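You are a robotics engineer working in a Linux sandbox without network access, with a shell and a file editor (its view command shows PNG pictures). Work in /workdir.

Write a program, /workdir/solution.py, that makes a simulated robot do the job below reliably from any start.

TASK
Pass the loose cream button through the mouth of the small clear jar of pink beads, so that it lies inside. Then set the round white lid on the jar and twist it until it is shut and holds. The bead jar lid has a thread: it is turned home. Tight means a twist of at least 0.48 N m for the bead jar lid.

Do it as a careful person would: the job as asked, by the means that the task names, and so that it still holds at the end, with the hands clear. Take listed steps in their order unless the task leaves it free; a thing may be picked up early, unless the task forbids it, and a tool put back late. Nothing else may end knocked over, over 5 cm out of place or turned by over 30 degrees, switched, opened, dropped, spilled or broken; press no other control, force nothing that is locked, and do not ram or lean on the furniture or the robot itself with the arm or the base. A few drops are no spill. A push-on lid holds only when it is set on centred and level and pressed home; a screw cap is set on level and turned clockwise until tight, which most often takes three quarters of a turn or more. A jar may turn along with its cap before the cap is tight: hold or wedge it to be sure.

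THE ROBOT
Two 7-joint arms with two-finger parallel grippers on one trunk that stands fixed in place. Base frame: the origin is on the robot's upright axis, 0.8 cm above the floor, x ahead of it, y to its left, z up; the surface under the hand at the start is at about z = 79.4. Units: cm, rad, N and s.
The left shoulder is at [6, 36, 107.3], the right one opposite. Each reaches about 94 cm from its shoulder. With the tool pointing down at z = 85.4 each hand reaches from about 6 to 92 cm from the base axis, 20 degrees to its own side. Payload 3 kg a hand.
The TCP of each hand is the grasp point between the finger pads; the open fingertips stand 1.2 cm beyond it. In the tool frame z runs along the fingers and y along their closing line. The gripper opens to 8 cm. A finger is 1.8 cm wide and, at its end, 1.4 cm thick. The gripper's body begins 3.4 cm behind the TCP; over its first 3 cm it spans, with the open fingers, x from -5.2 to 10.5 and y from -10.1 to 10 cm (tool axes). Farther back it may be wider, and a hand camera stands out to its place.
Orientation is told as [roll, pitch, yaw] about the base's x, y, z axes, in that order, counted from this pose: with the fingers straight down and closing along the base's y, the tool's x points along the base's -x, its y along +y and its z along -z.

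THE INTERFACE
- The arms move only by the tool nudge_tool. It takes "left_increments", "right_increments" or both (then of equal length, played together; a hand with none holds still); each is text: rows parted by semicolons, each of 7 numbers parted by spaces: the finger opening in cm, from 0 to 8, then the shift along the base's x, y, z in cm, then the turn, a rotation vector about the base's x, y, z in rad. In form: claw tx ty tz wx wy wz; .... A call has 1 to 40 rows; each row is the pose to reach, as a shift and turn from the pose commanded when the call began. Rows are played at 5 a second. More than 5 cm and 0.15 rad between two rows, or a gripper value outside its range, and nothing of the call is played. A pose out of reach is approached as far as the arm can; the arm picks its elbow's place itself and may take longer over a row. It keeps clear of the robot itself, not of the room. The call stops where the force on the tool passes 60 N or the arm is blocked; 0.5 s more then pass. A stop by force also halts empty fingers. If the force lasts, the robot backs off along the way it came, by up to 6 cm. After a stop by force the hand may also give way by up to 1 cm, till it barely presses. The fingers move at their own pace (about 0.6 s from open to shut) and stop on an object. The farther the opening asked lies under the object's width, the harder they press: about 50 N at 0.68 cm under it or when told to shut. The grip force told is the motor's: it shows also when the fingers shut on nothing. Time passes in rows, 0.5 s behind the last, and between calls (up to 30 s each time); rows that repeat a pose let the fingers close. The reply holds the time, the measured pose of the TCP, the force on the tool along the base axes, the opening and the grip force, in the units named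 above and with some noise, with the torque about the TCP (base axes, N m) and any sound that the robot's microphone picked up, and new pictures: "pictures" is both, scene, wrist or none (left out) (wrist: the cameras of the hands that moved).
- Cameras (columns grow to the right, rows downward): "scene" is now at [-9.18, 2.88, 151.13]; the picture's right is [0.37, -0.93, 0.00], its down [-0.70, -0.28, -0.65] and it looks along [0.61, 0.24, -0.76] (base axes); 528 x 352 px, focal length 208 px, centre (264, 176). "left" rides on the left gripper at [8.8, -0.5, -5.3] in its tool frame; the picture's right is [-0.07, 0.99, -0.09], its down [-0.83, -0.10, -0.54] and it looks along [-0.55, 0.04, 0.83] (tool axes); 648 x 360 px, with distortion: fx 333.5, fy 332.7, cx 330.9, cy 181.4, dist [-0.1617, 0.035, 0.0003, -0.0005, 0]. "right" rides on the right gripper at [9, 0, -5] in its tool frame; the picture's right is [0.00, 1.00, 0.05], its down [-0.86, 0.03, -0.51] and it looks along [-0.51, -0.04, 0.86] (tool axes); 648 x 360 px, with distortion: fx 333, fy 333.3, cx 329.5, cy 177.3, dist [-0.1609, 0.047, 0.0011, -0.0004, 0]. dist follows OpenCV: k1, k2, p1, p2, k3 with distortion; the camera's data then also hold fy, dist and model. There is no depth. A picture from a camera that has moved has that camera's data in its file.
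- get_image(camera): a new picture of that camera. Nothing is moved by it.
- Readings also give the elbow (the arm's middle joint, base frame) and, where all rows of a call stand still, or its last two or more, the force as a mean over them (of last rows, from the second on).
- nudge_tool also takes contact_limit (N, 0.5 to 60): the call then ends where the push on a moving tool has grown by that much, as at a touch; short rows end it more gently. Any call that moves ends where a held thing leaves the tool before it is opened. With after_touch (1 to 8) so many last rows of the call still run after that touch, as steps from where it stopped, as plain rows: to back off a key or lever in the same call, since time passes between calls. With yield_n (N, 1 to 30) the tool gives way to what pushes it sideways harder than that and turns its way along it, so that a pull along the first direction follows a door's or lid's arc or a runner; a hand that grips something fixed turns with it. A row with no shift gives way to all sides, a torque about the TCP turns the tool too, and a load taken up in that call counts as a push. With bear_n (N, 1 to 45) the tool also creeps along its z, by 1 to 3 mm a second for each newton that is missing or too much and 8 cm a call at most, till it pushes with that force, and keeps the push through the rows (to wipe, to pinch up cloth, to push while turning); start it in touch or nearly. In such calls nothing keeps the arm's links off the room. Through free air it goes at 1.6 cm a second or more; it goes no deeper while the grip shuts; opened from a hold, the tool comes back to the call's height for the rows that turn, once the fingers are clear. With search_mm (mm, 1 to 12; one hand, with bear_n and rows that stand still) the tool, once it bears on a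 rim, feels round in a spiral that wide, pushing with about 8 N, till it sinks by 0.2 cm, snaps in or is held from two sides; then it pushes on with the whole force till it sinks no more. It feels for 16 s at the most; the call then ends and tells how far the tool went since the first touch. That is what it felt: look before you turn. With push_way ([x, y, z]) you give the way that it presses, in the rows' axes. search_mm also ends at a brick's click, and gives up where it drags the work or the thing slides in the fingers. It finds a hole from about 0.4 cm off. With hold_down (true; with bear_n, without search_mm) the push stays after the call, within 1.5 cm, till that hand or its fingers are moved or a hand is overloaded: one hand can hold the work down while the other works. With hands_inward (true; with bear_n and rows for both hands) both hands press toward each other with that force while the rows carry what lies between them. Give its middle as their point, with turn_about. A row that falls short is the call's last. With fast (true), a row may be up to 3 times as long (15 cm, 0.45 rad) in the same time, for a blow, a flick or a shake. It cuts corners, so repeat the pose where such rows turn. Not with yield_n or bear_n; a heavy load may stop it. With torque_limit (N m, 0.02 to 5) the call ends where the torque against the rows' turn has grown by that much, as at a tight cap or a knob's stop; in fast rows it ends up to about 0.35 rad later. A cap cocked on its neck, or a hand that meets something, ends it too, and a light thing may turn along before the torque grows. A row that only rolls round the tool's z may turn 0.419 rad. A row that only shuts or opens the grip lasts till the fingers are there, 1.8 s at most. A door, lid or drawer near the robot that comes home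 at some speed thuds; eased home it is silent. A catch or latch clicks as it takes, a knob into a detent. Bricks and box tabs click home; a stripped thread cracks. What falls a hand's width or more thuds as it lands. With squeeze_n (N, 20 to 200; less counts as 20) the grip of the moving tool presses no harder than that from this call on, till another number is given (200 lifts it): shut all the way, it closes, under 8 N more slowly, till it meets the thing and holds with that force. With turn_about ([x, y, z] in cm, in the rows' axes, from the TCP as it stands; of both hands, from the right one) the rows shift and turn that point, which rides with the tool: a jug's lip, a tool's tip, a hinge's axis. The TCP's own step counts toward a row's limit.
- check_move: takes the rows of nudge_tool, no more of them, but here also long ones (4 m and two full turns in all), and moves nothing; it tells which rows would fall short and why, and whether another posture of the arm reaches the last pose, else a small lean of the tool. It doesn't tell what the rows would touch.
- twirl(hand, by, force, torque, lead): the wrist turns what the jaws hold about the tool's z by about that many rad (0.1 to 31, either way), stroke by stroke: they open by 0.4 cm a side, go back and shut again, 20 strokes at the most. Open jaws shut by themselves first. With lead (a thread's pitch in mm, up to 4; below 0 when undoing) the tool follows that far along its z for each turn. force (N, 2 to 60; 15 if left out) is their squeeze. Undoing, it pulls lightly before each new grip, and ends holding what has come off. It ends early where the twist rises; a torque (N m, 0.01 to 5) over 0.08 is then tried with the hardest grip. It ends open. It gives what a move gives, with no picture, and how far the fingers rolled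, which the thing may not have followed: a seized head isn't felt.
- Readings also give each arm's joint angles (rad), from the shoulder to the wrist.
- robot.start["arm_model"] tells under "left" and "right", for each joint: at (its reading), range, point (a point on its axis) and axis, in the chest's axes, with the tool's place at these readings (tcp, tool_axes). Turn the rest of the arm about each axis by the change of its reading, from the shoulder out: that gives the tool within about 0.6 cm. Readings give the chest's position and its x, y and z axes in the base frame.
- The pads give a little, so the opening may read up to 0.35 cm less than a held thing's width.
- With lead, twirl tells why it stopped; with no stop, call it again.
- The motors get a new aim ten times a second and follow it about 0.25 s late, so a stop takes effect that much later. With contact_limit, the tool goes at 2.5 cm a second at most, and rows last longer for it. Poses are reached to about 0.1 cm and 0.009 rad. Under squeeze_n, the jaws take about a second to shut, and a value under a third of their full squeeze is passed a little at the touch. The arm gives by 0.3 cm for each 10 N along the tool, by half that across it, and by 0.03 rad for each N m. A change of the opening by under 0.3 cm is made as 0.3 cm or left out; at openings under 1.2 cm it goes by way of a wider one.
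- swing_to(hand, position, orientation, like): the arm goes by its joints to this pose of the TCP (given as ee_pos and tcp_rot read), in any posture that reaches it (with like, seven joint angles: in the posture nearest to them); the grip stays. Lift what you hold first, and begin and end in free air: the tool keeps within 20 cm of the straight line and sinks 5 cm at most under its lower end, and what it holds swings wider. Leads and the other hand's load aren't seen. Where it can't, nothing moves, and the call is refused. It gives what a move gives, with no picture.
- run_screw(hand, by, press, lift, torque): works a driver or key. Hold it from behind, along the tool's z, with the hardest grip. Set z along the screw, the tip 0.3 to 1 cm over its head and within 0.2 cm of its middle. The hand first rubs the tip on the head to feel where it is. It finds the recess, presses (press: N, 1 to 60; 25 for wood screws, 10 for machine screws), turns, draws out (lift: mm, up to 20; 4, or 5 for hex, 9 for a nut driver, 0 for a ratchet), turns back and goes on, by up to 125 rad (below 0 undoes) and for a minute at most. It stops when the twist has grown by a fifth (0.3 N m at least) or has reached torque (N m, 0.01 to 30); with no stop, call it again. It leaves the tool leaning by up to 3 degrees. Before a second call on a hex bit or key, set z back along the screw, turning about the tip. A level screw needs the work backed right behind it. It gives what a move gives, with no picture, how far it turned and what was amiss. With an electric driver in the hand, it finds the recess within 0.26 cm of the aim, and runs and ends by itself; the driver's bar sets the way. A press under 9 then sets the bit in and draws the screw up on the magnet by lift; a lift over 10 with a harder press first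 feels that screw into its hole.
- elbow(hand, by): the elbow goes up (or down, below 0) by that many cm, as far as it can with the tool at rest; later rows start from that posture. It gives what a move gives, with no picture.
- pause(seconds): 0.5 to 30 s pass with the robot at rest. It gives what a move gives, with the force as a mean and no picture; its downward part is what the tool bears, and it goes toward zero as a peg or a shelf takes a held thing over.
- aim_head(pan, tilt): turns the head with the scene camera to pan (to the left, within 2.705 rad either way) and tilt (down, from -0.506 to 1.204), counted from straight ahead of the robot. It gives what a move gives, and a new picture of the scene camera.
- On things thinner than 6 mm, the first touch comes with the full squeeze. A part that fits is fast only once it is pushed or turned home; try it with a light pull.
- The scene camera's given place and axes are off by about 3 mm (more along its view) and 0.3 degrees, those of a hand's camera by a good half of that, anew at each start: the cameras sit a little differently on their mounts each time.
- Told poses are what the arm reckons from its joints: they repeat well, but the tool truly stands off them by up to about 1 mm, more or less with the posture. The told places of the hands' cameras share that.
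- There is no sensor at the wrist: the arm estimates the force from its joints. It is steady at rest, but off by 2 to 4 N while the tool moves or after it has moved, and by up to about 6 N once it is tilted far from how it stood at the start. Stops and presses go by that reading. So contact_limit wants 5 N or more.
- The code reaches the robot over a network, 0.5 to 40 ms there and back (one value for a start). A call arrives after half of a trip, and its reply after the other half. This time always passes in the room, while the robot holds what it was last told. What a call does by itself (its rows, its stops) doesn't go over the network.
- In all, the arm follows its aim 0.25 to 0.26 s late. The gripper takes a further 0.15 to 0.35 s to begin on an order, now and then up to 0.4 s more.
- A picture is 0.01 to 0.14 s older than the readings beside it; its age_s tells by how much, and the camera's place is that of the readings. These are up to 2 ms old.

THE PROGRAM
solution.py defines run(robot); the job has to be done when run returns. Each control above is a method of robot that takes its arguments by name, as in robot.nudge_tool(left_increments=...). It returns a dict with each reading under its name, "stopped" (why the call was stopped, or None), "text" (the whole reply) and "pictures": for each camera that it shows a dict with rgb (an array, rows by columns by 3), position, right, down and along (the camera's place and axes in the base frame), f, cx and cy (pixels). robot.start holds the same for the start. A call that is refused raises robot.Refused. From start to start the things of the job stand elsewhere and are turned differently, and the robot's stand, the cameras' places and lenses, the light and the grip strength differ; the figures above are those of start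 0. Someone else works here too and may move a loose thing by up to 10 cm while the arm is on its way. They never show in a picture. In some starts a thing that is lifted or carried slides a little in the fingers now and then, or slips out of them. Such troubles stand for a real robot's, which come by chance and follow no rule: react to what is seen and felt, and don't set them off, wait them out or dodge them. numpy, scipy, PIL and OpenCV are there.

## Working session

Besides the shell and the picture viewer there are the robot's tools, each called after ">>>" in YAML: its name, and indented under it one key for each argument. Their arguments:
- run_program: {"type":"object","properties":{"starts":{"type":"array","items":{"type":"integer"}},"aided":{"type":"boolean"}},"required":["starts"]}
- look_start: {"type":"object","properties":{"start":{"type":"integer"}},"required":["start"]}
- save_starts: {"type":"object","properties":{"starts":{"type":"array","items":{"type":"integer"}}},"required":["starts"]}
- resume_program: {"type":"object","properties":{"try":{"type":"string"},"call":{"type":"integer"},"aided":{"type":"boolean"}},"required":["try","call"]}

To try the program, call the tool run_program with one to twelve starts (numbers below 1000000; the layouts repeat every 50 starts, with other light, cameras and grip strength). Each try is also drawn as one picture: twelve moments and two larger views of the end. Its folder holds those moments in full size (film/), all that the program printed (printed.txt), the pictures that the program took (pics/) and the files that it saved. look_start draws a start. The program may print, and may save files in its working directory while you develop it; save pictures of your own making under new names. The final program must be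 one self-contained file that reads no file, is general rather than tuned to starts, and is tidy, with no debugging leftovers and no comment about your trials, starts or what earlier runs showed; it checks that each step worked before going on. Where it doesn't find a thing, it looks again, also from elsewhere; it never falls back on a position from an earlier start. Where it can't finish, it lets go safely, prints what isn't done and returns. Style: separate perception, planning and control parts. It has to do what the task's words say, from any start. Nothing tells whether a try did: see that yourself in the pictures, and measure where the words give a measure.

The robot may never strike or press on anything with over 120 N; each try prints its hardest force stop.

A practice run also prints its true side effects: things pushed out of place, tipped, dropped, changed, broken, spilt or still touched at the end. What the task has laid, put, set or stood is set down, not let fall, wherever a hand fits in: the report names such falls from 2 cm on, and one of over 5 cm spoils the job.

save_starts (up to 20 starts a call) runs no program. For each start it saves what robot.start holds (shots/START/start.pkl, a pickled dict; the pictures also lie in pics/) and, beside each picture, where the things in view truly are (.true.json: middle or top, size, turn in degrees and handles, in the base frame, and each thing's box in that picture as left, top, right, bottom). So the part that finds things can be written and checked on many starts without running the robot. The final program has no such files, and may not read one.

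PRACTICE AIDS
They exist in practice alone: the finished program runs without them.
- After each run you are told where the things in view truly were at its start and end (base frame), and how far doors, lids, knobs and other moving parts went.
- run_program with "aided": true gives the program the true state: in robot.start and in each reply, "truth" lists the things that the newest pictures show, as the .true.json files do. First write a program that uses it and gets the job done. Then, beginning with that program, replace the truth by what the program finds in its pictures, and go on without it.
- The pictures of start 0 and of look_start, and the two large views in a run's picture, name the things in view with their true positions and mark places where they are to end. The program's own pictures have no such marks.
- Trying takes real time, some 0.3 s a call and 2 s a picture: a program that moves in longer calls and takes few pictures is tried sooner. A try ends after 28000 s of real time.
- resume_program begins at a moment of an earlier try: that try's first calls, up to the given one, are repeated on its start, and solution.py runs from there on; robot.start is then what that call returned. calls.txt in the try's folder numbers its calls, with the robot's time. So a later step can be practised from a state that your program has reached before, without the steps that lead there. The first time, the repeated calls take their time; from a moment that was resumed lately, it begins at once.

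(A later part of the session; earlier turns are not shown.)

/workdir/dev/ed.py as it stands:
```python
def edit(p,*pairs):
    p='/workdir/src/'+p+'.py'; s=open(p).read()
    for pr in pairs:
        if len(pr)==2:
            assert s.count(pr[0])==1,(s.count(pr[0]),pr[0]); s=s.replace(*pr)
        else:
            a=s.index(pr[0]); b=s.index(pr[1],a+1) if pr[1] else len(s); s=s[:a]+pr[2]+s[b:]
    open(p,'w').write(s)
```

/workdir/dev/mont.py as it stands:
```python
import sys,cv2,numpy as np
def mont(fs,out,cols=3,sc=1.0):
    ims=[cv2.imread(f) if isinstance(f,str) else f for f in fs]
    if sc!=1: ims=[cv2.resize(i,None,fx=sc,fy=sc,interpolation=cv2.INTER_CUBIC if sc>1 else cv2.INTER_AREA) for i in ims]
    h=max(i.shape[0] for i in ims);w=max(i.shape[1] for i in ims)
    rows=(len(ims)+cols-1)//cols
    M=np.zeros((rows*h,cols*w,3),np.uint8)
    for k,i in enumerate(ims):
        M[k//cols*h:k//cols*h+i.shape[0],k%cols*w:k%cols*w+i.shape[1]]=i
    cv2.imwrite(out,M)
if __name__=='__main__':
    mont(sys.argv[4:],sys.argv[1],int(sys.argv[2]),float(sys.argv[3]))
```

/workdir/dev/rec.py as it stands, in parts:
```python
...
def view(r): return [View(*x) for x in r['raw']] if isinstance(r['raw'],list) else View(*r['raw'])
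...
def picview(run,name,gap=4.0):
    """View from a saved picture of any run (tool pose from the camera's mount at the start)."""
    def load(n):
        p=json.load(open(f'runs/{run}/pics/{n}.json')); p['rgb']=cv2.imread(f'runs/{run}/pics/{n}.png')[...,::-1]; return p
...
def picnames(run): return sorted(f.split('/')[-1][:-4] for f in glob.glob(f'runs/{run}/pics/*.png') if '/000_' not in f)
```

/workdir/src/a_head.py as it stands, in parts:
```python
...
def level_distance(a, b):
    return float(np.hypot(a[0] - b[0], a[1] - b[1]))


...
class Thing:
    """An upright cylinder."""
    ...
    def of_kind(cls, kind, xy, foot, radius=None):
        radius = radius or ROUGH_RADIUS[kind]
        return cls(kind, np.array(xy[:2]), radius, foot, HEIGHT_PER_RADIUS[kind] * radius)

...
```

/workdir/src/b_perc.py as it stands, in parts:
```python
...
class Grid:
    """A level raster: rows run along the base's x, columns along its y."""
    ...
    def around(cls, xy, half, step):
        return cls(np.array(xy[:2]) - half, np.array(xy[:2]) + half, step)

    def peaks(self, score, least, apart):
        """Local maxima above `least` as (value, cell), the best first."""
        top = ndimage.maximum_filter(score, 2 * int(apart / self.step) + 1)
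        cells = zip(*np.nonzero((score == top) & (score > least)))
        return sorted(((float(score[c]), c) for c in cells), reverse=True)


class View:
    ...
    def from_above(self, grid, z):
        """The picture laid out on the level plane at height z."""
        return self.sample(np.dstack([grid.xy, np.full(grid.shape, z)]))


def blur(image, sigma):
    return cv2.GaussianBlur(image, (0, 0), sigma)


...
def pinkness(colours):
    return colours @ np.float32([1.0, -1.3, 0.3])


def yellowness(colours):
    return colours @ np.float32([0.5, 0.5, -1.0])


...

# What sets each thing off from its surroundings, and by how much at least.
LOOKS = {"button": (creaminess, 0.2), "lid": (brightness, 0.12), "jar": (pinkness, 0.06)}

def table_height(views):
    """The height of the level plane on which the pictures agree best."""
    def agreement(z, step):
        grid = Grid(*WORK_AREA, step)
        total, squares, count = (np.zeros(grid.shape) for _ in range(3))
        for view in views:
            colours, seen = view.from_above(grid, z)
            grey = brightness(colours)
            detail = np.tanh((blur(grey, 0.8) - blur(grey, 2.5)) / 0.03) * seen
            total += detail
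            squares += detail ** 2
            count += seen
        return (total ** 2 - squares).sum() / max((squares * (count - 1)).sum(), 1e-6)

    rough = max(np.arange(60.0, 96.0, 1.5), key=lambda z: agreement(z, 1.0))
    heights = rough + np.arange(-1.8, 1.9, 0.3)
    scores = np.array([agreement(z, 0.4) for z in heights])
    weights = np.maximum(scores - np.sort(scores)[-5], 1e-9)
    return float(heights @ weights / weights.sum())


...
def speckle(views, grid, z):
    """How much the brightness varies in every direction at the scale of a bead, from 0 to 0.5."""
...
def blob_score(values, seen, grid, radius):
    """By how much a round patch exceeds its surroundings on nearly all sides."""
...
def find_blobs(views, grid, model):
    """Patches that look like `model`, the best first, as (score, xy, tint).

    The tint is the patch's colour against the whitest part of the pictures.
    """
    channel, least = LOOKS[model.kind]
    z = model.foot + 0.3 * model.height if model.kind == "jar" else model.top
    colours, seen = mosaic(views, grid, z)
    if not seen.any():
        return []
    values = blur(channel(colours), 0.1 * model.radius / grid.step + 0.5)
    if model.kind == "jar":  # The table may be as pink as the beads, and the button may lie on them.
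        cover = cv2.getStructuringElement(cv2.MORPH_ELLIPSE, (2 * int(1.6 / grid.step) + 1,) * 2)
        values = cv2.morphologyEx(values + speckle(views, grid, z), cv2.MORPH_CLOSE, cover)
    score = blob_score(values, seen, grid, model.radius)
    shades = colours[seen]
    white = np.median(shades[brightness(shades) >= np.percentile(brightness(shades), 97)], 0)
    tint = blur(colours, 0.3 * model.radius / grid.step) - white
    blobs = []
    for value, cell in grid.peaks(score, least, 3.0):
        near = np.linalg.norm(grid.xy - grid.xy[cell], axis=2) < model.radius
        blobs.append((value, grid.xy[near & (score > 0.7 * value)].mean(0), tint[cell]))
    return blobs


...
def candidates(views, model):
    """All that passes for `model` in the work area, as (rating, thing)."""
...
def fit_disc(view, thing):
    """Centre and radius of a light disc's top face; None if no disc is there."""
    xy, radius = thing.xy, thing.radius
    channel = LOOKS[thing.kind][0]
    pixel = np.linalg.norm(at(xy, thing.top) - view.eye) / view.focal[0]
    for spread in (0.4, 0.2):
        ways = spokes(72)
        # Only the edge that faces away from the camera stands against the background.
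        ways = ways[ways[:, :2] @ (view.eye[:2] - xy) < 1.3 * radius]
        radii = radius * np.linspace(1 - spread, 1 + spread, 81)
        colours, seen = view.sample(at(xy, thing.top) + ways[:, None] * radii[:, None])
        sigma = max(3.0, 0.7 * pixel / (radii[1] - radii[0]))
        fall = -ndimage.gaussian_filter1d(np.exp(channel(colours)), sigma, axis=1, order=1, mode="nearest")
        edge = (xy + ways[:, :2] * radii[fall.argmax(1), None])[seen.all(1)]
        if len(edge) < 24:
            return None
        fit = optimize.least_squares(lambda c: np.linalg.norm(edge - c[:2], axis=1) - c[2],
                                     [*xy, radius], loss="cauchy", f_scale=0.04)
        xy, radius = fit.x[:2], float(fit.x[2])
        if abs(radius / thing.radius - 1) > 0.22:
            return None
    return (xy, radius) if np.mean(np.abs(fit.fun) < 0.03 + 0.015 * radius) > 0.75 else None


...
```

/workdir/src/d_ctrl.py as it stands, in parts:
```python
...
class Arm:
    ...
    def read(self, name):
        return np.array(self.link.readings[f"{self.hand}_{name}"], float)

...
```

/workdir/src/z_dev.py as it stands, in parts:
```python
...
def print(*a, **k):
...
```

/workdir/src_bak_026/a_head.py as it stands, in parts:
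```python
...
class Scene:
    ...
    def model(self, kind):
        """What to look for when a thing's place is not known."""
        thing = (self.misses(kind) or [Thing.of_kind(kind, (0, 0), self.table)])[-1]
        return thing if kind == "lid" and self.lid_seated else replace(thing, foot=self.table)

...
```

>>> run_program:
  starts: [300,304,309,313,317,321,325,329,333,346,347,348]

```text
start 300: the program ran to its end; ended at 331 s after 233 calls; force stops 0; side effects: none; picture: runs/059_start300/film.png
truly, at the start (base frame, cm): button middle [60.6, 32.0, 79.6], turned -43.0 degrees; bead jar top [59.5, -2.3, 79.8], turned 10.0 degrees; bead jar middle [59.5, -2.3, 82.9], turned 10.0 degrees; bead jar lid middle [62.2, -15.8, 80.0], turned -39.0 degrees; tumbler middle [44.9, 48.5, 84.2], turned -22.0 degrees; garden stamp case middle [78.5, 48.5, 80.0], turned -86.0 degrees; grid paper pad middle [85.0, 7.3, 79.8], turned -87.0 degrees; tea stamp case sleeve middle [92.6, 22.7, 81.6], turned to -0.0 degrees (shut 0.0, open 5.0); tea stamp case lid middle [92.6, 22.2, 81.3], turned to -0.0 degrees (shut 0.0, open 90.0); tea stamp case spine middle [92.3, 29.8, 80.8], turned to -0.0 degrees (shut 0.0, open 90.0); tea stamp case middle [92.6, 22.6, 80.4], turned -87.0 degrees
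truly, at the end (base frame, cm): button middle [60.0, -2.0, 82.7], turned -25.0 degrees; bead jar top [59.7, -2.3, 79.8], turned 0.0 degrees; bead jar middle [59.7, -2.3, 82.9], turned 0.0 degrees; tumbler middle [44.9, 48.5, 84.2], turned -22.0 degrees
truly, parts that move: tea stamp case sleeve turns from 0 (shut) to 5 (open) degrees: -0 at the start, -0 to -0 on the way, -0 at the end; tea stamp case lid turns from 0 (shut) to 90 (open) degrees: -0 at the start, -0 to -0 on the way, -0 at the end; tea stamp case spine turns from 0 (shut) to 90 (open) degrees: -0 at the start, -0 to -0 on the way, -0 at the end; red ink pad lid turns from 0 (shut) to 118 (open) degrees: -0 at the start, -0 to -0 on the way, -0 at the end; stamp positioner lid turns from 0 (shut) to 174 (open) degrees: -0 at the start, -0 to -0 on the way, -0 at the end; month stamp case spine turns from 0 (shut) to 90 (open) degrees: -0 at the start, -0 to -0 on the way, -0 at the end; month stamp case sleeve turns from 0 (shut) to 5 (open) degrees: 0 at the start, 0 to 0 on the way, 0 at the end; month stamp case lid turns from 0 (shut) to 90 (open) degrees: -0 at the start, -0 to -0 on the way, -0 at the end
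The lid is tightened with 0.84 N m.
The job is done.

start 304: the program ran to its end; ended at 327 s after 238 calls; force stops 0; side effects: none; picture: runs/059_start304/film.png
truly, at the start (base frame, cm): button middle [48.4, -22.2, 81.5], turned 174.0 degrees; bead jar top [42.4, -18.5, 81.7], turned 55.0 degrees; bead jar middle [42.4, -18.5, 84.8], turned 55.0 degrees; bead jar lid middle [35.0, -52.6, 81.9], turned -100.0 degrees; tumbler middle [63.4, -18.7, 86.0], turned 55.0 degrees; grid paper pad middle [70.1, -53.1, 81.7], turned -129.0 degrees; month stamp case spine middle [70.4, -65.8, 82.7], turned to -0.0 degrees (shut 0.0, open 90.0); apple stamp middle [75.2, -65.5, 83.0], turned 10.0 degrees; craft mat middle [76.2, -60.8, 81.4], turned -129.0 degrees; gift tag stamp middle [78.6, -59.3, 82.4], turned -170.0 degrees; season stamp sheet middle [77.4, -64.6, 83.2], turned 10.0 degrees; month stamp case middle [77.5, -64.6, 83.1], turned 10.0 degrees; month stamp sheet middle [77.3, -64.6, 82.3], turned -170.0 degrees; cardstock liner middle [77.3, -64.6, 82.0], turned -170.0 degrees; month stamp case lid middle [77.9, -64.5, 82.2], turned to -0.0 degrees (shut 0.0, open 90.0); stamp positioner lid middle [35.2, -85.3, 82.5], turned to -0.0 degrees (shut 0.0, open 174.0)
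truly, at the end (base frame, cm): button middle [42.9, -18.5, 84.7], turned 129.0 degrees; bead jar top [42.6, -18.2, 81.7], turned 56.0 degrees; bead jar middle [42.6, -18.2, 84.8], turned 56.0 degrees; bead jar lid middle [42.6, -18.2, 88.0], turned -5.0 degrees
truly, parts that move: month stamp case spine turns from 0 (shut) to 90 (open) degrees: -0 at the start, -0 to -0 on the way, -0 at the end; month stamp case lid turns from 0 (shut) to 90 (open) degrees: -0 at the start, -0 to -0 on the way, -0 at the end; stamp positioner lid turns from 0 (shut) to 174 (open) degrees: -0 at the start, -0 to -0 on the way, -0 at the end; tea stamp case lid turns from 0 (shut) to 90 (open) degrees: -0 at the start, -0 to -0 on the way, -0 at the end; tea stamp case sleeve turns from 0 (shut) to 5 (open) degrees: -0 at the start, -0 to -0 on the way, -0 at the end
The lid is tightened with 0.75 N m.
The job is done.

start 309: the program ran to its end; ended at 383 s after 299 calls; force stops 0; side effects: none; picture: runs/059_start309/film.png
truly, at the start (base frame, cm): button middle [59.7, 35.4, 70.0], turned -92.0 degrees; bead jar top [53.9, 1.4, 70.3], turned -145.0 degrees; bead jar middle [53.9, 1.4, 72.9], turned -145.0 degrees; bead jar lid middle [53.4, -11.4, 70.4], turned -86.0 degrees; garden stamp case middle [72.1, 41.6, 70.4], turned -83.0 degrees; tumbler middle [49.0, 53.0, 74.5], turned -179.0 degrees; garden stamp case spine middle [71.2, 48.7, 70.2], turned to 90.0 degrees (shut 0.0, open 90.0); month stamp case spine middle [87.9, -2.2, 71.1], turned to -0.0 degrees (shut 0.0, open 90.0); round greeting stamp middle [78.0, -34.6, 70.6], turned 96.0 degrees; grid paper pad middle [79.8, 5.6, 70.3], turned -84.0 degrees; stamp positioner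 lid middle [77.8, -36.1, 70.9], turned to -0.0 degrees (shut 0.0, open 174.0); stamp positioner middle [78.5, -36.0, 70.4], turned -84.0 degrees; tea stamp case spine middle [85.1, 25.8, 71.1], turned to -0.0 degrees (shut 0.0, open 90.0); sailboat stamp middle [86.4, 3.9, 71.4], turned 55.0 degrees; tea stamp case sleeve middle [85.7, 19.6, 71.8], turned to -0.0 degrees (shut 0.0, open 5.0); tea stamp case lid middle [85.8, 19.2, 71.6], turned to -0.0 degrees (shut 0.0, open 90.0)
truly, at the end (base frame, cm): button middle [54.3, 2.1, 72.8], turned -73.0 degrees; bead jar top [54.1, 1.5, 70.3], turned -151.0 degrees; bead jar middle [54.1, 1.5, 72.9], turned -151.0 degrees
truly, parts that move: garden stamp case spine turns from 0 (shut) to 90 (open) degrees: 90 at the start, 90 to 90 on the way, 90 at the end; month stamp case spine turns from 0 (shut) to 90 (open) degrees: -0 at the start, -0 to -0 on the way, -0 at the end; stamp positioner lid turns from 0 (shut) to 174 (open) degrees: -0 at the start, -0 to -0 on the way, -0 at the end; tea stamp case spine turns from 0 (shut) to 90 (open) degrees: -0 at the start, -0 to -0 on the way, -0 at the end; tea stamp case sleeve turns from 0 (shut) to 5 (open) degrees: -0 at the start, -0 to -0 on the way, -0 at the end; tea stamp case lid turns from 0 (shut) to 90 (open) degrees: -0 at the start, -0 to -0 on the way, -0 at the end; month stamp case lid turns from 0 (shut) to 90 (open) degrees: -0 at the start, -0 to -0 on the way, -0 at the end; garden stamp case sleeve turns from 0 (shut) to 5 (open) degrees: -0 at the start, -0 to -0 on the way, -0 at the end
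The lid is tightened with 0.79 N m.
The job is done.

start 313: the program ran to its end; ended at 357 s after 258 calls; force stops 0; side effects: none; picture: runs/059_start313/film.png
truly, at the start (base frame, cm): button middle [46.1, -7.2, 81.8], turned 114.0 degrees; bead jar top [62.3, 0.2, 82.0], turned -89.0 degrees; bead jar middle [62.3, 0.2, 85.1], turned -89.0 degrees; tumbler middle [54.8, -27.9, 86.9], turned -56.0 degrees; bead jar lid middle [52.3, -16.4, 82.2], turned -112.0 degrees; grid paper pad middle [80.8, 10.7, 82.0], turned -84.0 degrees; sailboat stamp middle [88.4, 8.9, 83.3], turned 55.0 degrees; tea stamp case sleeve middle [87.5, 26.9, 83.8], turned to -0.0 degrees (shut 0.0, open 5.0); tea stamp case lid middle [87.6, 26.4, 83.5], turned to -0.0 degrees (shut 0.0, open 90.0); gift tag stamp middle [91.3, 12.4, 82.7], turned -125.0 degrees; tea stamp case middle [87.5, 26.8, 82.6], turned -84.0 degrees; craft mat middle [90.6, 9.6, 81.7], turned -84.0 degrees; month stamp case spine middle [90.1, 1.8, 83.0], turned to -0.0 degrees (shut 0.0, open 90.0); month stamp case middle [94.3, 7.8, 83.4], turned 55.0 degrees; season stamp sheet middle [94.2, 7.7, 83.5], turned 55.0 degrees; tea stamp case spine middle [86.7, 34.0, 83.0], turned to -0.0 degrees (shut 0.0, open 90.0)
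truly, at the end (base frame, cm): button middle [62.6, -0.5, 84.9], turned 67.0 degrees; bead jar top [62.5, 0.0, 82.0], turned -98.0 degrees; bead jar middle [62.5, 0.0, 85.1], turned -98.0 degrees; tumbler middle [54.8, -27.9, 86.9], turned -56.0 degrees
truly, parts that move: tea stamp case sleeve turns from 0 (shut) to 5 (open) degrees: -0 at the start, -0 to -0 on the way, -0 at the end; tea stamp case lid turns from 0 (shut) to 90 (open) degrees: -0 at the start, -0 to -0 on the way, -0 at the end; month stamp case spine turns from 0 (shut) to 90 (open) degrees: -0 at the start, -0 to -0 on the way, -0 at the end; tea stamp case spine turns from 0 (shut) to 90 (open) degrees: -0 at the start, -0 to -0 on the way, -0 at the end; red ink pad lid turns from 0 (shut) to 118 (open) degrees: -0 at the start, -0 to -0 on the way, -0 at the end; stamp positioner lid turns from 0 (shut) to 174 (open) degrees: -0 at the start, -0 to -0 on the way, -0 at the end; blue ink pad lid turns from 0 (shut) to 118 (open) degrees: -0 at the start, -0 to -0 on the way, -0 at the end; month stamp case sleeve turns from 0 (shut) to 5 (open) degrees: 0 at the start, 0 to 0 on the way, 0 at the end
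Setback in putting the button into the jar: the button does not show where the hand expects it
The lid is tightened with 0.79 N m.
The job is done.

start 317: the program ran to its end; ended at 316 s after 227 calls; force stops 0; side effects: none; picture: runs/059_start317/film.png
truly, at the start (base frame, cm): bead jar top [44.2, -16.5, 81.1], turned 110.0 degrees; bead jar middle [44.2, -16.5, 84.2], turned 110.0 degrees; bead jar lid middle [50.5, -9.0, 81.3], turned -111.0 degrees; tumbler middle [53.0, 31.7, 85.7], turned -99.0 degrees; grid paper pad middle [80.1, 5.5, 81.1], turned -86.0 degrees; tea stamp case sleeve middle [87.2, 21.1, 82.9], turned to -0.0 degrees (shut 0.0, open 5.0); tea stamp case lid middle [87.2, 20.6, 82.6], turned to -0.0 degrees (shut 0.0, open 90.0); tea stamp case middle [87.2, 21.0, 81.7], turned -86.0 degrees; tea stamp case spine middle [86.6, 28.1, 82.1], turned to -0.0 degrees (shut 0.0, open 90.0); gift tag stamp middle [90.5, 6.8, 81.8], turned -127.0 degrees; round greeting stamp middle [77.1, -39.9, 81.5], turned 94.0 degrees; stamp positioner lid middle [76.9, -41.5, 81.9], turned to -0.0 degrees (shut 0.0, open 174.0); craft mat middle [89.7, 4.1, 80.8], turned -86.0 degrees; stamp positioner middle [77.7, -41.5, 81.3], turned -86.0 degrees; month stamp case spine middle [89.1, -3.5, 82.1], turned to -0.0 degrees (shut 0.0, open 90.0); apple stamp middle [92.2, -0.1, 82.4], turned 53.0 degrees
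truly, at the end (base frame, cm): button middle [44.3, -15.9, 84.1], turned 146.0 degrees; bead jar top [44.3, -16.5, 81.1], turned 112.0 degrees; bead jar middle [44.3, -16.5, 84.2], turned 112.0 degrees; tumbler middle [53.0, 31.7, 85.7], turned -99.0 degrees; bead jar lid middle [44.3, -16.5, 87.3], turned -23.0 degrees
truly, parts that move: tea stamp case sleeve turns from 0 (shut) to 5 (open) degrees: -0 at the start, -0 to -0 on the way, -0 at the end; tea stamp case lid turns from 0 (shut) to 90 (open) degrees: -0 at the start, -0 to -0 on the way, -0 at the end; tea stamp case spine turns from 0 (shut) to 90 (open) degrees: -0 at the start, -0 to -0 on the way, -0 at the end; stamp positioner lid turns from 0 (shut) to 174 (open) degrees: -0 at the start, -0 to -0 on the way, -0 at the end; month stamp case spine turns from 0 (shut) to 90 (open) degrees: -0 at the start, -0 to -0 on the way, -0 at the end; red ink pad lid turns from 0 (shut) to 118 (open) degrees: -0 at the start, -0 to -0 on the way, -0 at the end; garden stamp case spine turns from 0 (shut) to 90 (open) degrees: 90 at the start, 90 to 90 on the way, 90 at the end; month stamp case sleeve turns from 0 (shut) to 5 (open) degrees: 0 at the start, 0 to 0 on the way, 0 at the end
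The lid is tightened with 0.87 N m.
The job is done.

start 321: the program ran to its end; ended at 356 s after 263 calls; force stops 0; side effects: none; picture: runs/059_start321/film.png
truly, at the start (base frame, cm): button middle [45.7, 31.3, 82.6], turned -50.0 degrees; bead jar top [50.6, -1.3, 82.8], turned 75.0 degrees; bead jar middle [50.6, -1.3, 86.0], turned 75.0 degrees; tumbler middle [56.3, 43.0, 87.4], turned -27.0 degrees; bead jar lid middle [58.5, -5.1, 83.1], turned -118.0 degrees; round greeting stamp middle [82.8, -36.9, 83.2], turned 92.0 degrees; stamp positioner lid middle [82.4, -38.5, 83.7], turned to -0.0 degrees (shut 0.0, open 174.0); stamp positioner middle [83.3, -38.5, 83.0], turned -88.0 degrees
truly, at the end (base frame, cm): button middle [49.5, -1.4, 86.0], turned -15.0 degrees; bead jar top [50.1, -1.2, 82.8], turned 68.0 degrees; bead jar middle [50.1, -1.2, 86.0], turned 68.0 degrees; tumbler middle [56.3, 43.0, 87.4], turned -27.0 degrees
truly, parts that move: stamp positioner lid turns from 0 (shut) to 174 (open) degrees: -0 at the start, -0 to -0 on the way, -0 at the end; red ink pad lid turns from 0 (shut) to 118 (open) degrees: -0 at the start, -0 to -0 on the way, -0 at the end; month stamp case spine turns from 0 (shut) to 90 (open) degrees: -0 at the start, -0 to -0 on the way, -0 at the end; garden stamp case spine turns from 0 (shut) to 90 (open) degrees: 90 at the start, 90 to 90 on the way, 90 at the end; month stamp case lid turns from 0 (shut) to 90 (open) degrees: -0 at the start, -0 to -0 on the way, -0 at the end
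Setback in putting the button into the jar: the button does not show where the hand expects it
The lid is tightened with 0.76 N m.
The job is done.

start 325: the program ran to its end; ended at 350 s after 261 calls; force stops 0; side effects: none; picture: runs/059_start325/film.png
truly, at the start (base frame, cm): button middle [42.8, 2.2, 71.3], turned 174.0 degrees; bead jar top [52.7, 1.6, 71.5], turned 54.0 degrees; bead jar middle [52.7, 1.6, 74.2], turned 54.0 degrees; bead jar lid middle [48.6, -15.4, 71.7], turned -106.0 degrees; grid paper pad middle [78.6, -5.7, 71.5], turned -94.0 degrees; round greeting stamp middle [69.9, -45.3, 71.8], turned 86.0 degrees; stamp positioner lid middle [69.4, -46.7, 72.2], turned to -0.0 degrees (shut 0.0, open 174.0); garden stamp case middle [77.1, 31.3, 71.7], turned -93.0 degrees; stamp positioner middle [70.2, -46.8, 71.7], turned -94.0 degrees; month stamp case spine middle [85.2, -14.8, 72.4], turned to -0.0 degrees (shut 0.0, open 90.0); garden stamp case spine middle [77.5, 38.5, 71.4], turned to 90.0 degrees (shut 0.0, open 90.0)
truly, at the end (base frame, cm): button middle [52.9, 2.2, 74.1], turned 62.0 degrees; bead jar top [52.7, 1.7, 71.5], turned 38.0 degrees; bead jar middle [52.7, 1.7, 74.2], turned 38.0 degrees
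truly, parts that move: stamp positioner lid turns from 0 (shut) to 174 (open) degrees: -0 at the start, -0 to -0 on the way, -0 at the end; month stamp case spine turns from 0 (shut) to 90 (open) degrees: -0 at the start, -0 to -0 on the way, -0 at the end; garden stamp case spine turns from 0 (shut) to 90 (open) degrees: 90 at the start, 90 to 90 on the way, 90 at the end; red ink pad lid turns from 0 (shut) to 118 (open) degrees: -0 at the start, -0 to -0 on the way, -0 at the end; tea stamp case sleeve turns from 0 (shut) to 5 (open) degrees: -0 at the start, -0 to -0 on the way, -0 at the end; tea stamp case lid turns from 0 (shut) to 90 (open) degrees: -0 at the start, -0 to -0 on the way, -0 at the end; tea stamp case spine turns from 0 (shut) to 90 (open) degrees: -0 at the start, -0 to -0 on the way, -0 at the end; month stamp case lid turns from 0 (shut) to 90 (open) degrees: -0 at the start, -0 to -0 on the way, -0 at the end
The lid is tightened with 0.92 N m.
The job is done.

start 329: the program ran to its end; ended at 664 s after 493 calls; force stops 0; side effects: none; picture: runs/059_start329/film.png
truly, at the start (base frame, cm): button middle [63.9, 13.1, 80.5], turned -103.0 degrees; bead jar top [52.6, 11.8, 80.7], turned 96.0 degrees; bead jar middle [52.6, 11.8, 83.8], turned 96.0 degrees; tumbler middle [58.5, 28.0, 85.1], turned -31.0 degrees; bead jar lid middle [62.3, -29.6, 80.9], turned -43.0 degrees
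truly, at the end (base frame, cm): button middle [54.2, 12.5, 83.7], turned 34.0 degrees; bead jar top [53.1, 12.1, 80.7], turned 77.0 degrees; bead jar middle [53.1, 12.1, 83.8], turned 77.0 degrees
truly, parts that move: stamp positioner lid turns from 0 (shut) to 174 (open) degrees: -0 at the start, -0 to -0 on the way, -0 at the end; red ink pad lid turns from 0 (shut) to 118 (open) degrees: -0 at the start, -0 to -0 on the way, -0 at the end; garden stamp case spine turns from 0 (shut) to 90 (open) degrees: 90 at the start, 90 to 90 on the way, 90 at the end; tea stamp case spine turns from 0 (shut) to 90 (open) degrees: -0 at the start, -0 to -0 on the way, -0 at the end; tea stamp case sleeve turns from 0 (shut) to 5 (open) degrees: -0 at the start, -0 to -0 on the way, -0 at the end; tea stamp case lid turns from 0 (shut) to 90 (open) degrees: -0 at the start, -0 to -0 on the way, -0 at the end; garden stamp case sleeve turns from 0 (shut) to 5 (open) degrees: -0 at the start, -0 to -0 on the way, -0 at the end; garden stamp case lid turns from 0 (shut) to 90 (open) degrees: 90 at the start, 90 to 90 on the way, 90 at the end
Setback in putting the button into the jar: the button does not show where the hand expects it
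Setback in tightening the lid: the left hand falls short of its goal
Setback in tightening the lid: the left hand falls short of its goal
Setback in tightening the lid: the left hand falls short of its goal
Setback in tightening the lid: the left hand falls short of its goal
Setback in tightening the lid: the left hand falls short of its goal
Setback in tightening the lid: the left hand falls short of its goal
Setback in tightening the lid: the left hand falls short of its goal
The lid is tightened with 0.82 N m.
The job is done.

start 333: the program ran to its end; ended at 419 s after 302 calls; force stops 0; side effects: none; picture: runs/059_start333/film.png
truly, at the start (base frame, cm): bead jar top [59.8, 17.1, 83.0], turned 47.0 degrees; bead jar middle [59.8, 17.1, 86.2], turned 47.0 degrees; tumbler middle [55.6, 35.6, 88.0], turned -161.0 degrees; bead jar lid middle [52.7, -22.0, 83.3], turned -133.0 degrees; month stamp case spine middle [86.6, -13.4, 84.1], turned to -0.0 degrees (shut 0.0, open 90.0); grid paper pad middle [79.1, -2.8, 83.0], turned -95.0 degrees; sailboat stamp middle [86.2, -6.1, 84.4], turned 44.0 degrees; December stamp middle [84.5, -4.5, 83.8], turned -136.0 degrees; November stamp middle [85.5, -5.5, 83.8], turned -136.0 degrees; September stamp middle [87.5, -7.6, 83.8], turned -136.0 degrees; apple stamp middle [90.4, -10.5, 84.4], turned 44.0 degrees; garden stamp case middle [78.1, 39.9, 83.2], turned -94.0 degrees; season stamp sheet middle [91.7, -8.5, 84.5], turned 44.0 degrees; month stamp case middle [91.8, -8.4, 84.5], turned 44.0 degrees; craft mat middle [88.6, -5.9, 82.7], turned -95.0 degrees; month stamp sheet middle [91.6, -8.5, 83.6], turned -136.0 degrees
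truly, at the end (base frame, cm): bead jar top [59.9, 16.9, 83.0], turned 40.0 degrees; tumbler middle [55.6, 35.6, 88.0], turned -161.0 degrees
truly, parts that move: month stamp case spine turns from 0 (shut) to 90 (open) degrees: -0 at the start, -0 to -0 on the way, -0 at the end; stamp positioner lid turns from 0 (shut) to 174 (open) degrees: -0 at the start, -0 to -0 on the way, -0 at the end; red ink pad lid turns from 0 (shut) to 118 (open) degrees: -0 at the start, -0 to -0 on the way, -0 at the end; blue ink pad lid turns from 0 (shut) to 118 (open) degrees: -0 at the start, -0 to -0 on the way, -0 at the end; garden stamp case spine turns from 0 (shut) to 90 (open) degrees: 90 at the start, 90 to 90 on the way, 90 at the end; tea stamp case spine turns from 0 (shut) to 90 (open) degrees: -0 at the start, -0 to -0 on the way, -0 at the end; tea stamp case sleeve turns from 0 (shut) to 5 (open) degrees: -0 at the start, -0 to -0 on the way, -0 at the end; tea stamp case lid turns from 0 (shut) to 90 (open) degrees: -0 at the start, -0 to -0 on the way, -0 at the end
Setback in putting the button into the jar: stopped in row 5 (left hand): the held thing left the tool; the commanded pose is now the measured one
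Setback in putting the button into the jar: the button does not show where the hand expects it
The lid is tightened with 0.79 N m.
The job is done.

start 346: the program ran to its end; ended at 970 s after 735 calls; force stops 0; side effects: none; picture: runs/059_start346/film.png
truly, at the start (base frame, cm): button middle [64.4, 15.6, 79.7], turned -126.0 degrees; bead jar top [64.3, -5.7, 79.9], turned -113.0 degrees; bead jar middle [64.3, -5.7, 82.9], turned -113.0 degrees; tumbler middle [58.9, 30.2, 84.7], turned -63.0 degrees; bead jar lid middle [58.4, -24.1, 80.1], turned -84.0 degrees; stamp positioner lid middle [74.0, -49.2, 80.7], turned to -0.0 degrees (shut 0.0, open 174.0); round greeting stamp middle [74.6, -47.6, 80.3], turned 85.0 degrees; stamp positioner middle [74.9, -49.2, 80.1], turned -95.0 degrees
truly, at the end (base frame, cm): button middle [72.1, -7.2, 80.3], turned -174.0 degrees; bead jar top [64.3, -5.7, 79.9], turned -113.0 degrees; bead jar middle [64.3, -5.7, 82.9], turned -113.0 degrees
truly, parts that move: stamp positioner lid turns from 0 (shut) to 174 (open) degrees: -0 at the start, -0 to -0 on the way, -0 at the end; red ink pad lid turns from 0 (shut) to 118 (open) degrees: -0 at the start, -0 to -0 on the way, -0 at the end; month stamp case spine turns from 0 (shut) to 90 (open) degrees: -0 at the start, -0 to -0 on the way, -0 at the end; tea stamp case lid turns from 0 (shut) to 90 (open) degrees: -0 at the start, -0 to -0 on the way, -0 at the end; tea stamp case sleeve turns from 0 (shut) to 5 (open) degrees: -0 at the start, -0 to -0 on the way, -0 at the end; month stamp case lid turns from 0 (shut) to 90 (open) degrees: -0 at the start, -0 to -0 on the way, -0 at the end; garden stamp case spine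 turns from 0 (shut) to 90 (open) degrees: 90 at the start, 90 to 90 on the way, 90 at the end; garden stamp case sleeve turns from 0 (shut) to 5 (open) degrees: -0 at the start, -0 to -0 on the way, -0 at the end
Setback in putting the button into the jar: stopped in row 5 (left hand): the held thing left the tool; the commanded pose is now the measured one
Setback in putting the button into the jar: stopped in row 3 (right hand): the held thing left the tool; the commanded pose is now the measured one
Setback in putting the button into the jar: the button is not between the fingers (they are 0.00 cm apart)
Setback in putting the button into the jar: the button is not between the fingers (they are 0.00 cm apart)
Setback in putting the button into the jar: the button is not between the fingers (they are 0.00 cm apart)
Setback in putting the button into the jar: stopped in row 16 (right hand): the held thing left the tool; the commanded pose is now the measured one
Setback in putting the button into the jar: the button is no longer where it was
Setback in putting the button into the jar: the button is nowhere to be seen
Setback in putting the button into the jar: the button is nowhere to be seen
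Setback in putting the button into the jar: the button is nowhere to be seen
Setback in putting the button into the jar: the button is nowhere to be seen
Setback in putting the button into the jar: the button is nowhere to be seen
Setback in putting the button into the jar: the button is nowhere to be seen
Setback in putting the button into the jar: the button is nowhere to be seen
Setback in putting the button into the jar: the button is nowhere to be seen
Setback in putting the button into the jar: the button is nowhere to be seen
Setback in putting the button into the jar: the button is nowhere to be seen
Setback in putting the button into the jar: the button is nowhere to be seen
Setback in putting the button into the jar: the button is nowhere to be seen
Setback in putting the button into the jar: the button is nowhere to be seen
Not done: putting the button into the jar, setting the lid on the jar, turning the lid home, tightening the lid

start 347: the program ran to its end; ended at 387 s after 323 calls; force stops 0; side effects: none; picture: runs/059_start347/film.png
truly, at the start (base frame, cm): button middle [54.5, 21.7, 71.6], turned -102.0 degrees; bead jar top [61.6, 25.9, 71.8], turned -103.0 degrees; bead jar middle [61.6, 25.9, 74.6], turned -103.0 degrees; bead jar lid middle [56.4, -10.0, 72.0], turned -111.0 degrees; tumbler middle [58.8, 6.3, 76.0], turned 113.0 degrees; garden stamp case middle [79.6, 45.2, 72.0], turned -86.0 degrees; garden stamp case spine middle [79.1, 52.4, 71.7], turned to 90.0 degrees (shut 0.0, open 90.0); garden stamp case sleeve middle [78.6, 59.6, 71.7], turned to -0.0 degrees (shut 0.0, open 5.0); garden stamp case lid middle [78.6, 60.0, 71.9], turned to 90.0 degrees (shut 0.0, open 90.0)
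truly, at the end (base frame, cm): button middle [61.0, 25.7, 74.3], turned -37.0 degrees; bead jar top [61.4, 26.3, 71.8], turned -108.0 degrees; bead jar middle [61.4, 26.3, 74.6], turned -108.0 degrees
truly, parts that move: garden stamp case spine turns from 0 (shut) to 90 (open) degrees: 90 at the start, 90 to 90 on the way, 90 at the end; garden stamp case sleeve turns from 0 (shut) to 5 (open) degrees: -0 at the start, -0 to -0 on the way, -0 at the end; garden stamp case lid turns from 0 (shut) to 90 (open) degrees: 90 at the start, 90 to 90 on the way, 90 at the end; tea stamp case spine turns from 0 (shut) to 90 (open) degrees: -0 at the start, -0 to -0 on the way, -0 at the end; tea stamp case sleeve turns from 0 (shut) to 5 (open) degrees: -0 at the start, -0 to -0 on the way, -0 at the end; tea stamp case lid turns from 0 (shut) to 90 (open) degrees: -0 at the start, -0 to -0 on the way, -0 at the end; month stamp case spine turns from 0 (shut) to 90 (open) degrees: -0 at the start, -0 to -0 on the way, -0 at the end; stamp positioner lid turns from 0 (shut) to 174 (open) degrees: -0 at the start, -0 to -0 on the way, -0 at the end
Setback in putting the button into the jar: the button does not show where the hand expects it
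The lid is tightened with 0.90 N m.
The job is done.

start 348: the program ran to its end; ended at 371 s after 270 calls; force stops 0; side effects: none; picture: runs/059_start348/film.png
truly, at the start (base frame, cm): button middle [41.3, 23.8, 82.4], turned -21.0 degrees; bead jar top [48.4, 5.7, 82.6], turned 2.0 degrees; bead jar middle [48.4, 5.7, 85.7], turned 2.0 degrees; bead jar lid middle [51.7, -15.0, 82.8], turned -56.0 degrees; round greeting stamp middle [79.8, -37.1, 83.0], turned 95.0 degrees; stamp positioner lid middle [79.5, -38.7, 83.4], turned to -0.0 degrees (shut 0.0, open 174.0); stamp positioner middle [80.4, -38.6, 82.8], turned -85.0 degrees
truly, at the end (base frame, cm): button middle [48.9, 5.9, 85.5], turned 12.0 degrees; bead jar top [48.4, 5.8, 82.6], turned 0.0 degrees; bead jar middle [48.4, 5.8, 85.7], turned 0.0 degrees
truly, parts that move: stamp positioner lid turns from 0 (shut) to 174 (open) degrees: -0 at the start, -0 to -0 on the way, -0 at the end; red ink pad lid turns from 0 (shut) to 118 (open) degrees: -0 at the start, -0 to -0 on the way, -0 at the end; tea stamp case lid turns from 0 (shut) to 90 (open) degrees: -0 at the start, -0 to -0 on the way, -0 at the end; tea stamp case sleeve turns from 0 (shut) to 5 (open) degrees: -0 at the start, -0 to -0 on the way, -0 at the end; month stamp case spine turns from 0 (shut) to 90 (open) degrees: -0 at the start, -0 to -0 on the way, -0 at the end; tea stamp case spine turns from 0 (shut) to 90 (open) degrees: -0 at the start, -0 to -0 on the way, -0 at the end; garden stamp case spine turns from 0 (shut) to 90 (open) degrees: 90 at the start, 90 to 90 on the way, 90 at the end; garden stamp case sleeve turns from 0 (shut) to 5 (open) degrees: -0 at the start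, -0 to -0 on the way, -0 at the end
Setback in putting the button into the jar: the button does not show where the hand expects it
The lid is tightened with 0.80 N m.
The job is done.
```

```bash
cd /workdir; cat > dev/t21.py <<'E'
exec(open('dev/rec.py').read())
run='059_start346'
for k in picnames(run)[8:62]:
    v=picview(run,k); print(k,v.eye.round(1),end=' | ')
E
python dev/t21.py
```

```text
041_left [64.4 -5.9 98.3] | 047_left [64.4 -6.  98.3] | 053_left [64.2 15.5 98.3] | 060_left [56.8 19.7 87.3] | 073_left [64.1 -5.7 98.3] | 085_left [64.2 -5.8 98.4] | 087_left [64.2 -5.8 98.4] | 096_right [64.3 -5.6 99. ] | 102_right [65.3 -4.2 98.9] | 106_right [67.6  0.8 99. ] | 116_right [62.2 -3.  90.5] | 135_right [64.3 -5.7 98.9] | 141_right [64.3 -5.7 98.9] | 143_right [64.3 -5.7 98.9] | 150_right [64.4 -5.7 99. ] | 155_right [67.4  0.8 98.9] | 165_right [65.6 -5.2 90.4] | 180_right [64.3 -5.6 99. ] | 182_right [64.3 -5.6 99. ] | 187_right [64.4 -5.6 98.9] | 192_right [67.6  0.8 98.9] | 202_right [70.  -7.5 87.5] | 217_right [64.3 -5.6 98.9] | 219_right [64.3 -5.6 98.9] | 225_right [64.3 -5.6 98.9] | 232_right [67.7  1.  98.9] | 241_right [63.8 -4.3 90.4] | 255_right [64.3 -5.7 98.9] | 257_right [64.3 -5.7 98.9] | 262_right [64.4 -5.7 98.9] | 267_right [67.5  0.8 99. ] | 277_right [61.9 -2.  90.4] | 294_right [64.4 -5.7 98.9] | 296_right [64.4 -5.7 98.9] | 301_right [64.4 -5.7 99. ] | 307_right [67.2 -6.6 98.9] | 310_right [ 67.3  -6.7 105.4] | 313_right [ 67.2  -6.8 112.4] | 318_right [64.4 -5.8 99. ] | 320_right [64.4 -5.8 99. ] | 326_left [ 36.   47.  117.1] | 329_right [ 36. -37. 117.] | 332_left [ 36.   20.1 117.1] | 335_right [ 36. -10. 117.] | 338_right [ 54. -43. 117.] | 341_left [ 54.    6.9 117. ] | 345_left [ 54.   34.9 117. ] | 348_right [ 54.  -18.9 117.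 ] | 355_right [64.3 -5.7 99. ] | 358_right [64.3 -5.7 99. ] | 363_right [ 27. -47. 114.] | 366_left [ 27.  37. 114.] | 369_right [ 27. -20. 114.] | 372_left [ 27.  10. 114.] | 
```

```bash
cd /workdir && cd runs/059_start346/pics && python ../../../dev/mont.py /workdir/view/m.png 2 1.0 106_right.png 165_right.png 267_right.png 307_right.png 313_right.png 348_right.png
```

```text
(no output)
```

View /workdir/view/m.png

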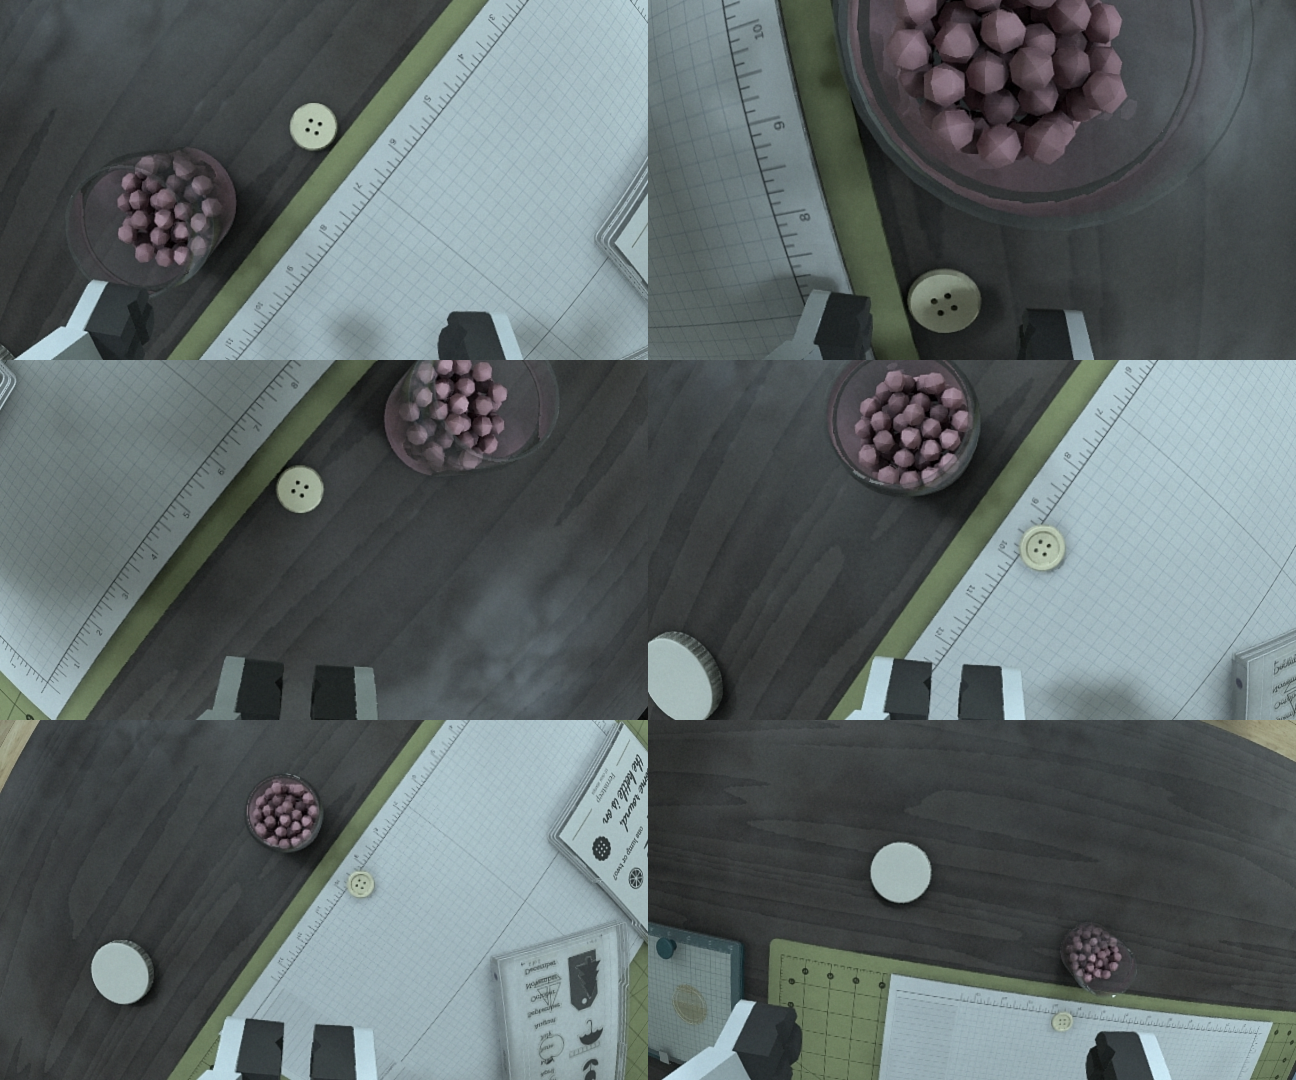

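```bash
cd /workdir; cat > dev/t22.py <<'E'
exec(open('dev/rec.py').read())
run='059_start346'
b=Thing.of_kind('button',(72.1,-7.2),79.53,1.12)
for k in ('307_right','310_right','313_right','348_right','341_left','335_right'):
    v=picview(run,k,0.5 if k<'320' else 8)
    g=Grid.around(b.xy,5,0.1); c,s=v.from_above(g,b.top); out=[]
    for ch in (creaminess,brightness,yellowness):
        LOOKS['button']=(ch,0.01)
        bl=find_blobs([v],g,b); bl=[x for x in bl if level_distance(x[1],b.xy)<1.2]
        d=fit_disc(v,replace(b,xy=bl[0][1])) if bl else None
        out.append((ch.__name__[:5],bl and (round(bl[0][0],2),round(yellowness(bl[0][2]),2),round(pinkness(bl[0][2]),2)),d and (d[0].round(2),round(d[1],2))))
    print(k,out)
v=picview(run,'307_right',0.5)
for n,p in (('button',(72.1+.6,-7.2)),('paper',(75,-7)),('mat',(69.6,-8)),('table',(66,-12))):
    c,_=v.from_above(Grid.around(p,.15,.05),80.2); c=c.mean((0,1)); print(n,[round(float(f(c)),2) for f in (brightness,yellowness,pinkness,creaminess)])
E
python dev/t22.py; grep -h "candidate button" runs/0[345]*/dev.txt | awk '{print $(NF-1)}' | sort -n | tr '\n' ' '
```

```text
307_right [('cream', (0.08, 0.16, -0.01), (array([72.05, -7.16]), 1.09)), ('brigh', [], None), ('yello', (0.16, 0.16, -0.01), (array([72.05, -7.17]), 1.13))]
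310_right [('cream', (0.07, 0.15, -0.01), (array([71.98, -7.17]), 1.08)), ('brigh', [], None), ('yello', (0.16, 0.16, -0.01), (array([72.  , -7.19]), 1.13))]
313_right [('cream', (0.09, 0.16, -0.0), (array([71.95, -7.21]), 1.07)), ('brigh', [], None), ('yello', (0.16, 0.16, -0.01), (array([71.98, -7.23]), 1.12))]
348_right [('cream', (0.1, 0.15, -0.01), (array([72.13, -7.26]), 1.06)), ('brigh', [], None), ('yello', (0.15, 0.15, -0.01), (array([72.13, -7.33]), 1.11))]
341_left [('cream', (0.09, 0.15, 0.01), (array([71.9 , -7.34]), 1.07)), ('brigh', [], None), ('yello', (0.15, 0.16, 0.01), (array([71.97, -7.31]), 1.06))]
335_right [('cream', [], None), ('brigh', [], None), ('yello', [], None)]
button [5.25, 0.06, -0.11, 5.43]
paper [5.24, -0.09, -0.1, 5.25]
mat [4.8, 0.03, -0.15, 4.98]
table [4.27, -0.05, -0.06, 4.28]
0.02 0.02 0.02 0.03 0.03 0.03 0.03 0.03 0.03 0.03 0.03 0.04 0.05 0.05 0.1 0.1 0.1 0.1 0.12 0.12 0.13 0.13 0.13 0.13 0.13 0.16 0.16 0.16 0.16 0.16 0.16 0.2 0.2 0.2 0.21 0.21 0.23 0.24 0.4 0.58 0.6 0.6 0.62 0.8 0.8 1.0 1.5 1.5 1.5 1.5 1.5 1.5 1.5 1.57 1.6 1.68 1.74 1.76 1.77 1.77 1.78 1.78 1.79 1.79 1.81 1.81 1.83 1.84 1.92 1.92 1.96 1.96 1.97 1.98 1.98 2.0 2.0 2.03 2.13 2.13 2.15 2.15 2.16 2.16 2.23 2.24 2.26 2.35 2.49 
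```

```bash
cd /workdir && python - <<'E'
exec(open('/workdir/dev/ed.py').read())
edit('b_perc',("# What sets each thing off","def table_height",'''def creaminess_on_white(colours):
    return 2 * yellowness(colours)


# What sets each thing off from its surroundings, and by how much at least.
LOOKS = {"button": (creaminess, creaminess_on_white), "lid": (brightness,), "jar": (pinkness,)}
LEAST_CONTRAST = {"button": 0.18, "lid": 0.12, "jar": 0.06}


'''),
("    channel, least = LOOKS[model.kind]\n",""),
("    values = blur(channel(colours), 0.1 * model.radius","    shades = colours[seen]",'''    layers = [blur(channel(colours), 0.1 * model.radius / grid.step + 0.5) for channel in LOOKS[model.kind]]
    if model.kind == "jar":  # The table may be as pink as the beads, and the button may lie on them.
        cover = cv2.getStructuringElement(cv2.MORPH_ELLIPSE, (2 * int(1.6 / grid.step) + 1,) * 2)
        layers = [cv2.morphologyEx(layers[0] + speckle(views, grid, z), cv2.MORPH_CLOSE, cover)]
    score = np.max([blob_score(layer, seen, grid, model.radius) for layer in layers], axis=0)
'''),("grid.peaks(score, least, 3.0):\n        near","grid.peaks(score, LEAST_CONTRAST[model.kind], 3.0):\n        near"),
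('''    """Centre and radius of a light disc's top face; None if no disc is there."""
    xy, radius = thing.xy, thing.radius
    channel = LOOKS[thing.kind][0]
''','''    """Centre and radius of a light disc's top face; None if no disc is there."""
    return next(filter(None, (fit_edge(view, thing, channel) for channel in LOOKS[thing.kind])), None)


def fit_edge(view, thing, channel):
    """The circle round a disc along which one measure of colour falls off, or None."""
    xy, radius = thing.xy, thing.radius
'''))
E
cat > dev/t23.py <<'E'
exec(open('dev/rec.py').read())
from multiprocessing import Pool
cv2.setNumThreads(1)
def job(n):
    out=[]
    for r in pickle.load(open(f'runs/{n}/rec.pkl','rb')):
        if r['f']=='find_anywhere' and isinstance(r['args'][0],dict) and r['args'][0]['kind']=='button' and 'button' in r['truth']:
            m=Thing(**r['args'][0]); t=r['truth']['button']['centre']
            C=[(round(x,2),th) for x,th in candidates(view(r),m) if x>0.01]
            true=max([x for x,th in C if level_distance(th.xy,t)<1.5],default=0)
            return n,true,[(x,th.xy.round(0).tolist(),th.on_edge) for x,th in C if level_distance(th.xy,t)>=1.5]
names=[f.split('/')[1] for f in sorted(glob.glob('runs/0[2-5]*/rec.pkl'))]
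names=list({n.split('start')[1]:n for n in names}.values())
with Pool(4) as p: R=[r for r in p.map(job,names) if r]
print(len(R),np.sort([r[1] for r in R])[:8])
for r in R:
    if r[2]: print(r)
E
nproc; time python dev/t23.py
```

```text
2
85 [1.36 1.39 1.53 1.54 1.56 1.56 1.57 1.57]
('022_start13', 2.21, [(0.51, [79.0, -59.0], False)])
('035_start128', 1.79, [(0.37, [82.0, 61.0], False)])
('037_start169', 1.84, [(0.84, [77.0, -67.0], False)])
('039_start209', 1.89, [(0.22, [22.0, -24.0], False)])
('039_start222', 1.53, [(0.49, [82.0, -56.0], False)])
('039_start227', 2.24, [(0.51, [80.0, -64.0], False)])
('039_start233', 1.62, [(0.65, [76.0, -43.0], False), (0.29, [77.0, -59.0], False)])
('045_start273', 2.13, [(0.19, [38.0, 52.0], False)])
('057_start97', 1.74, [(0.37, [82.0, -45.0], False)])
real	1m51.384s
user	3m14.892s
sys	0m22.257s
```

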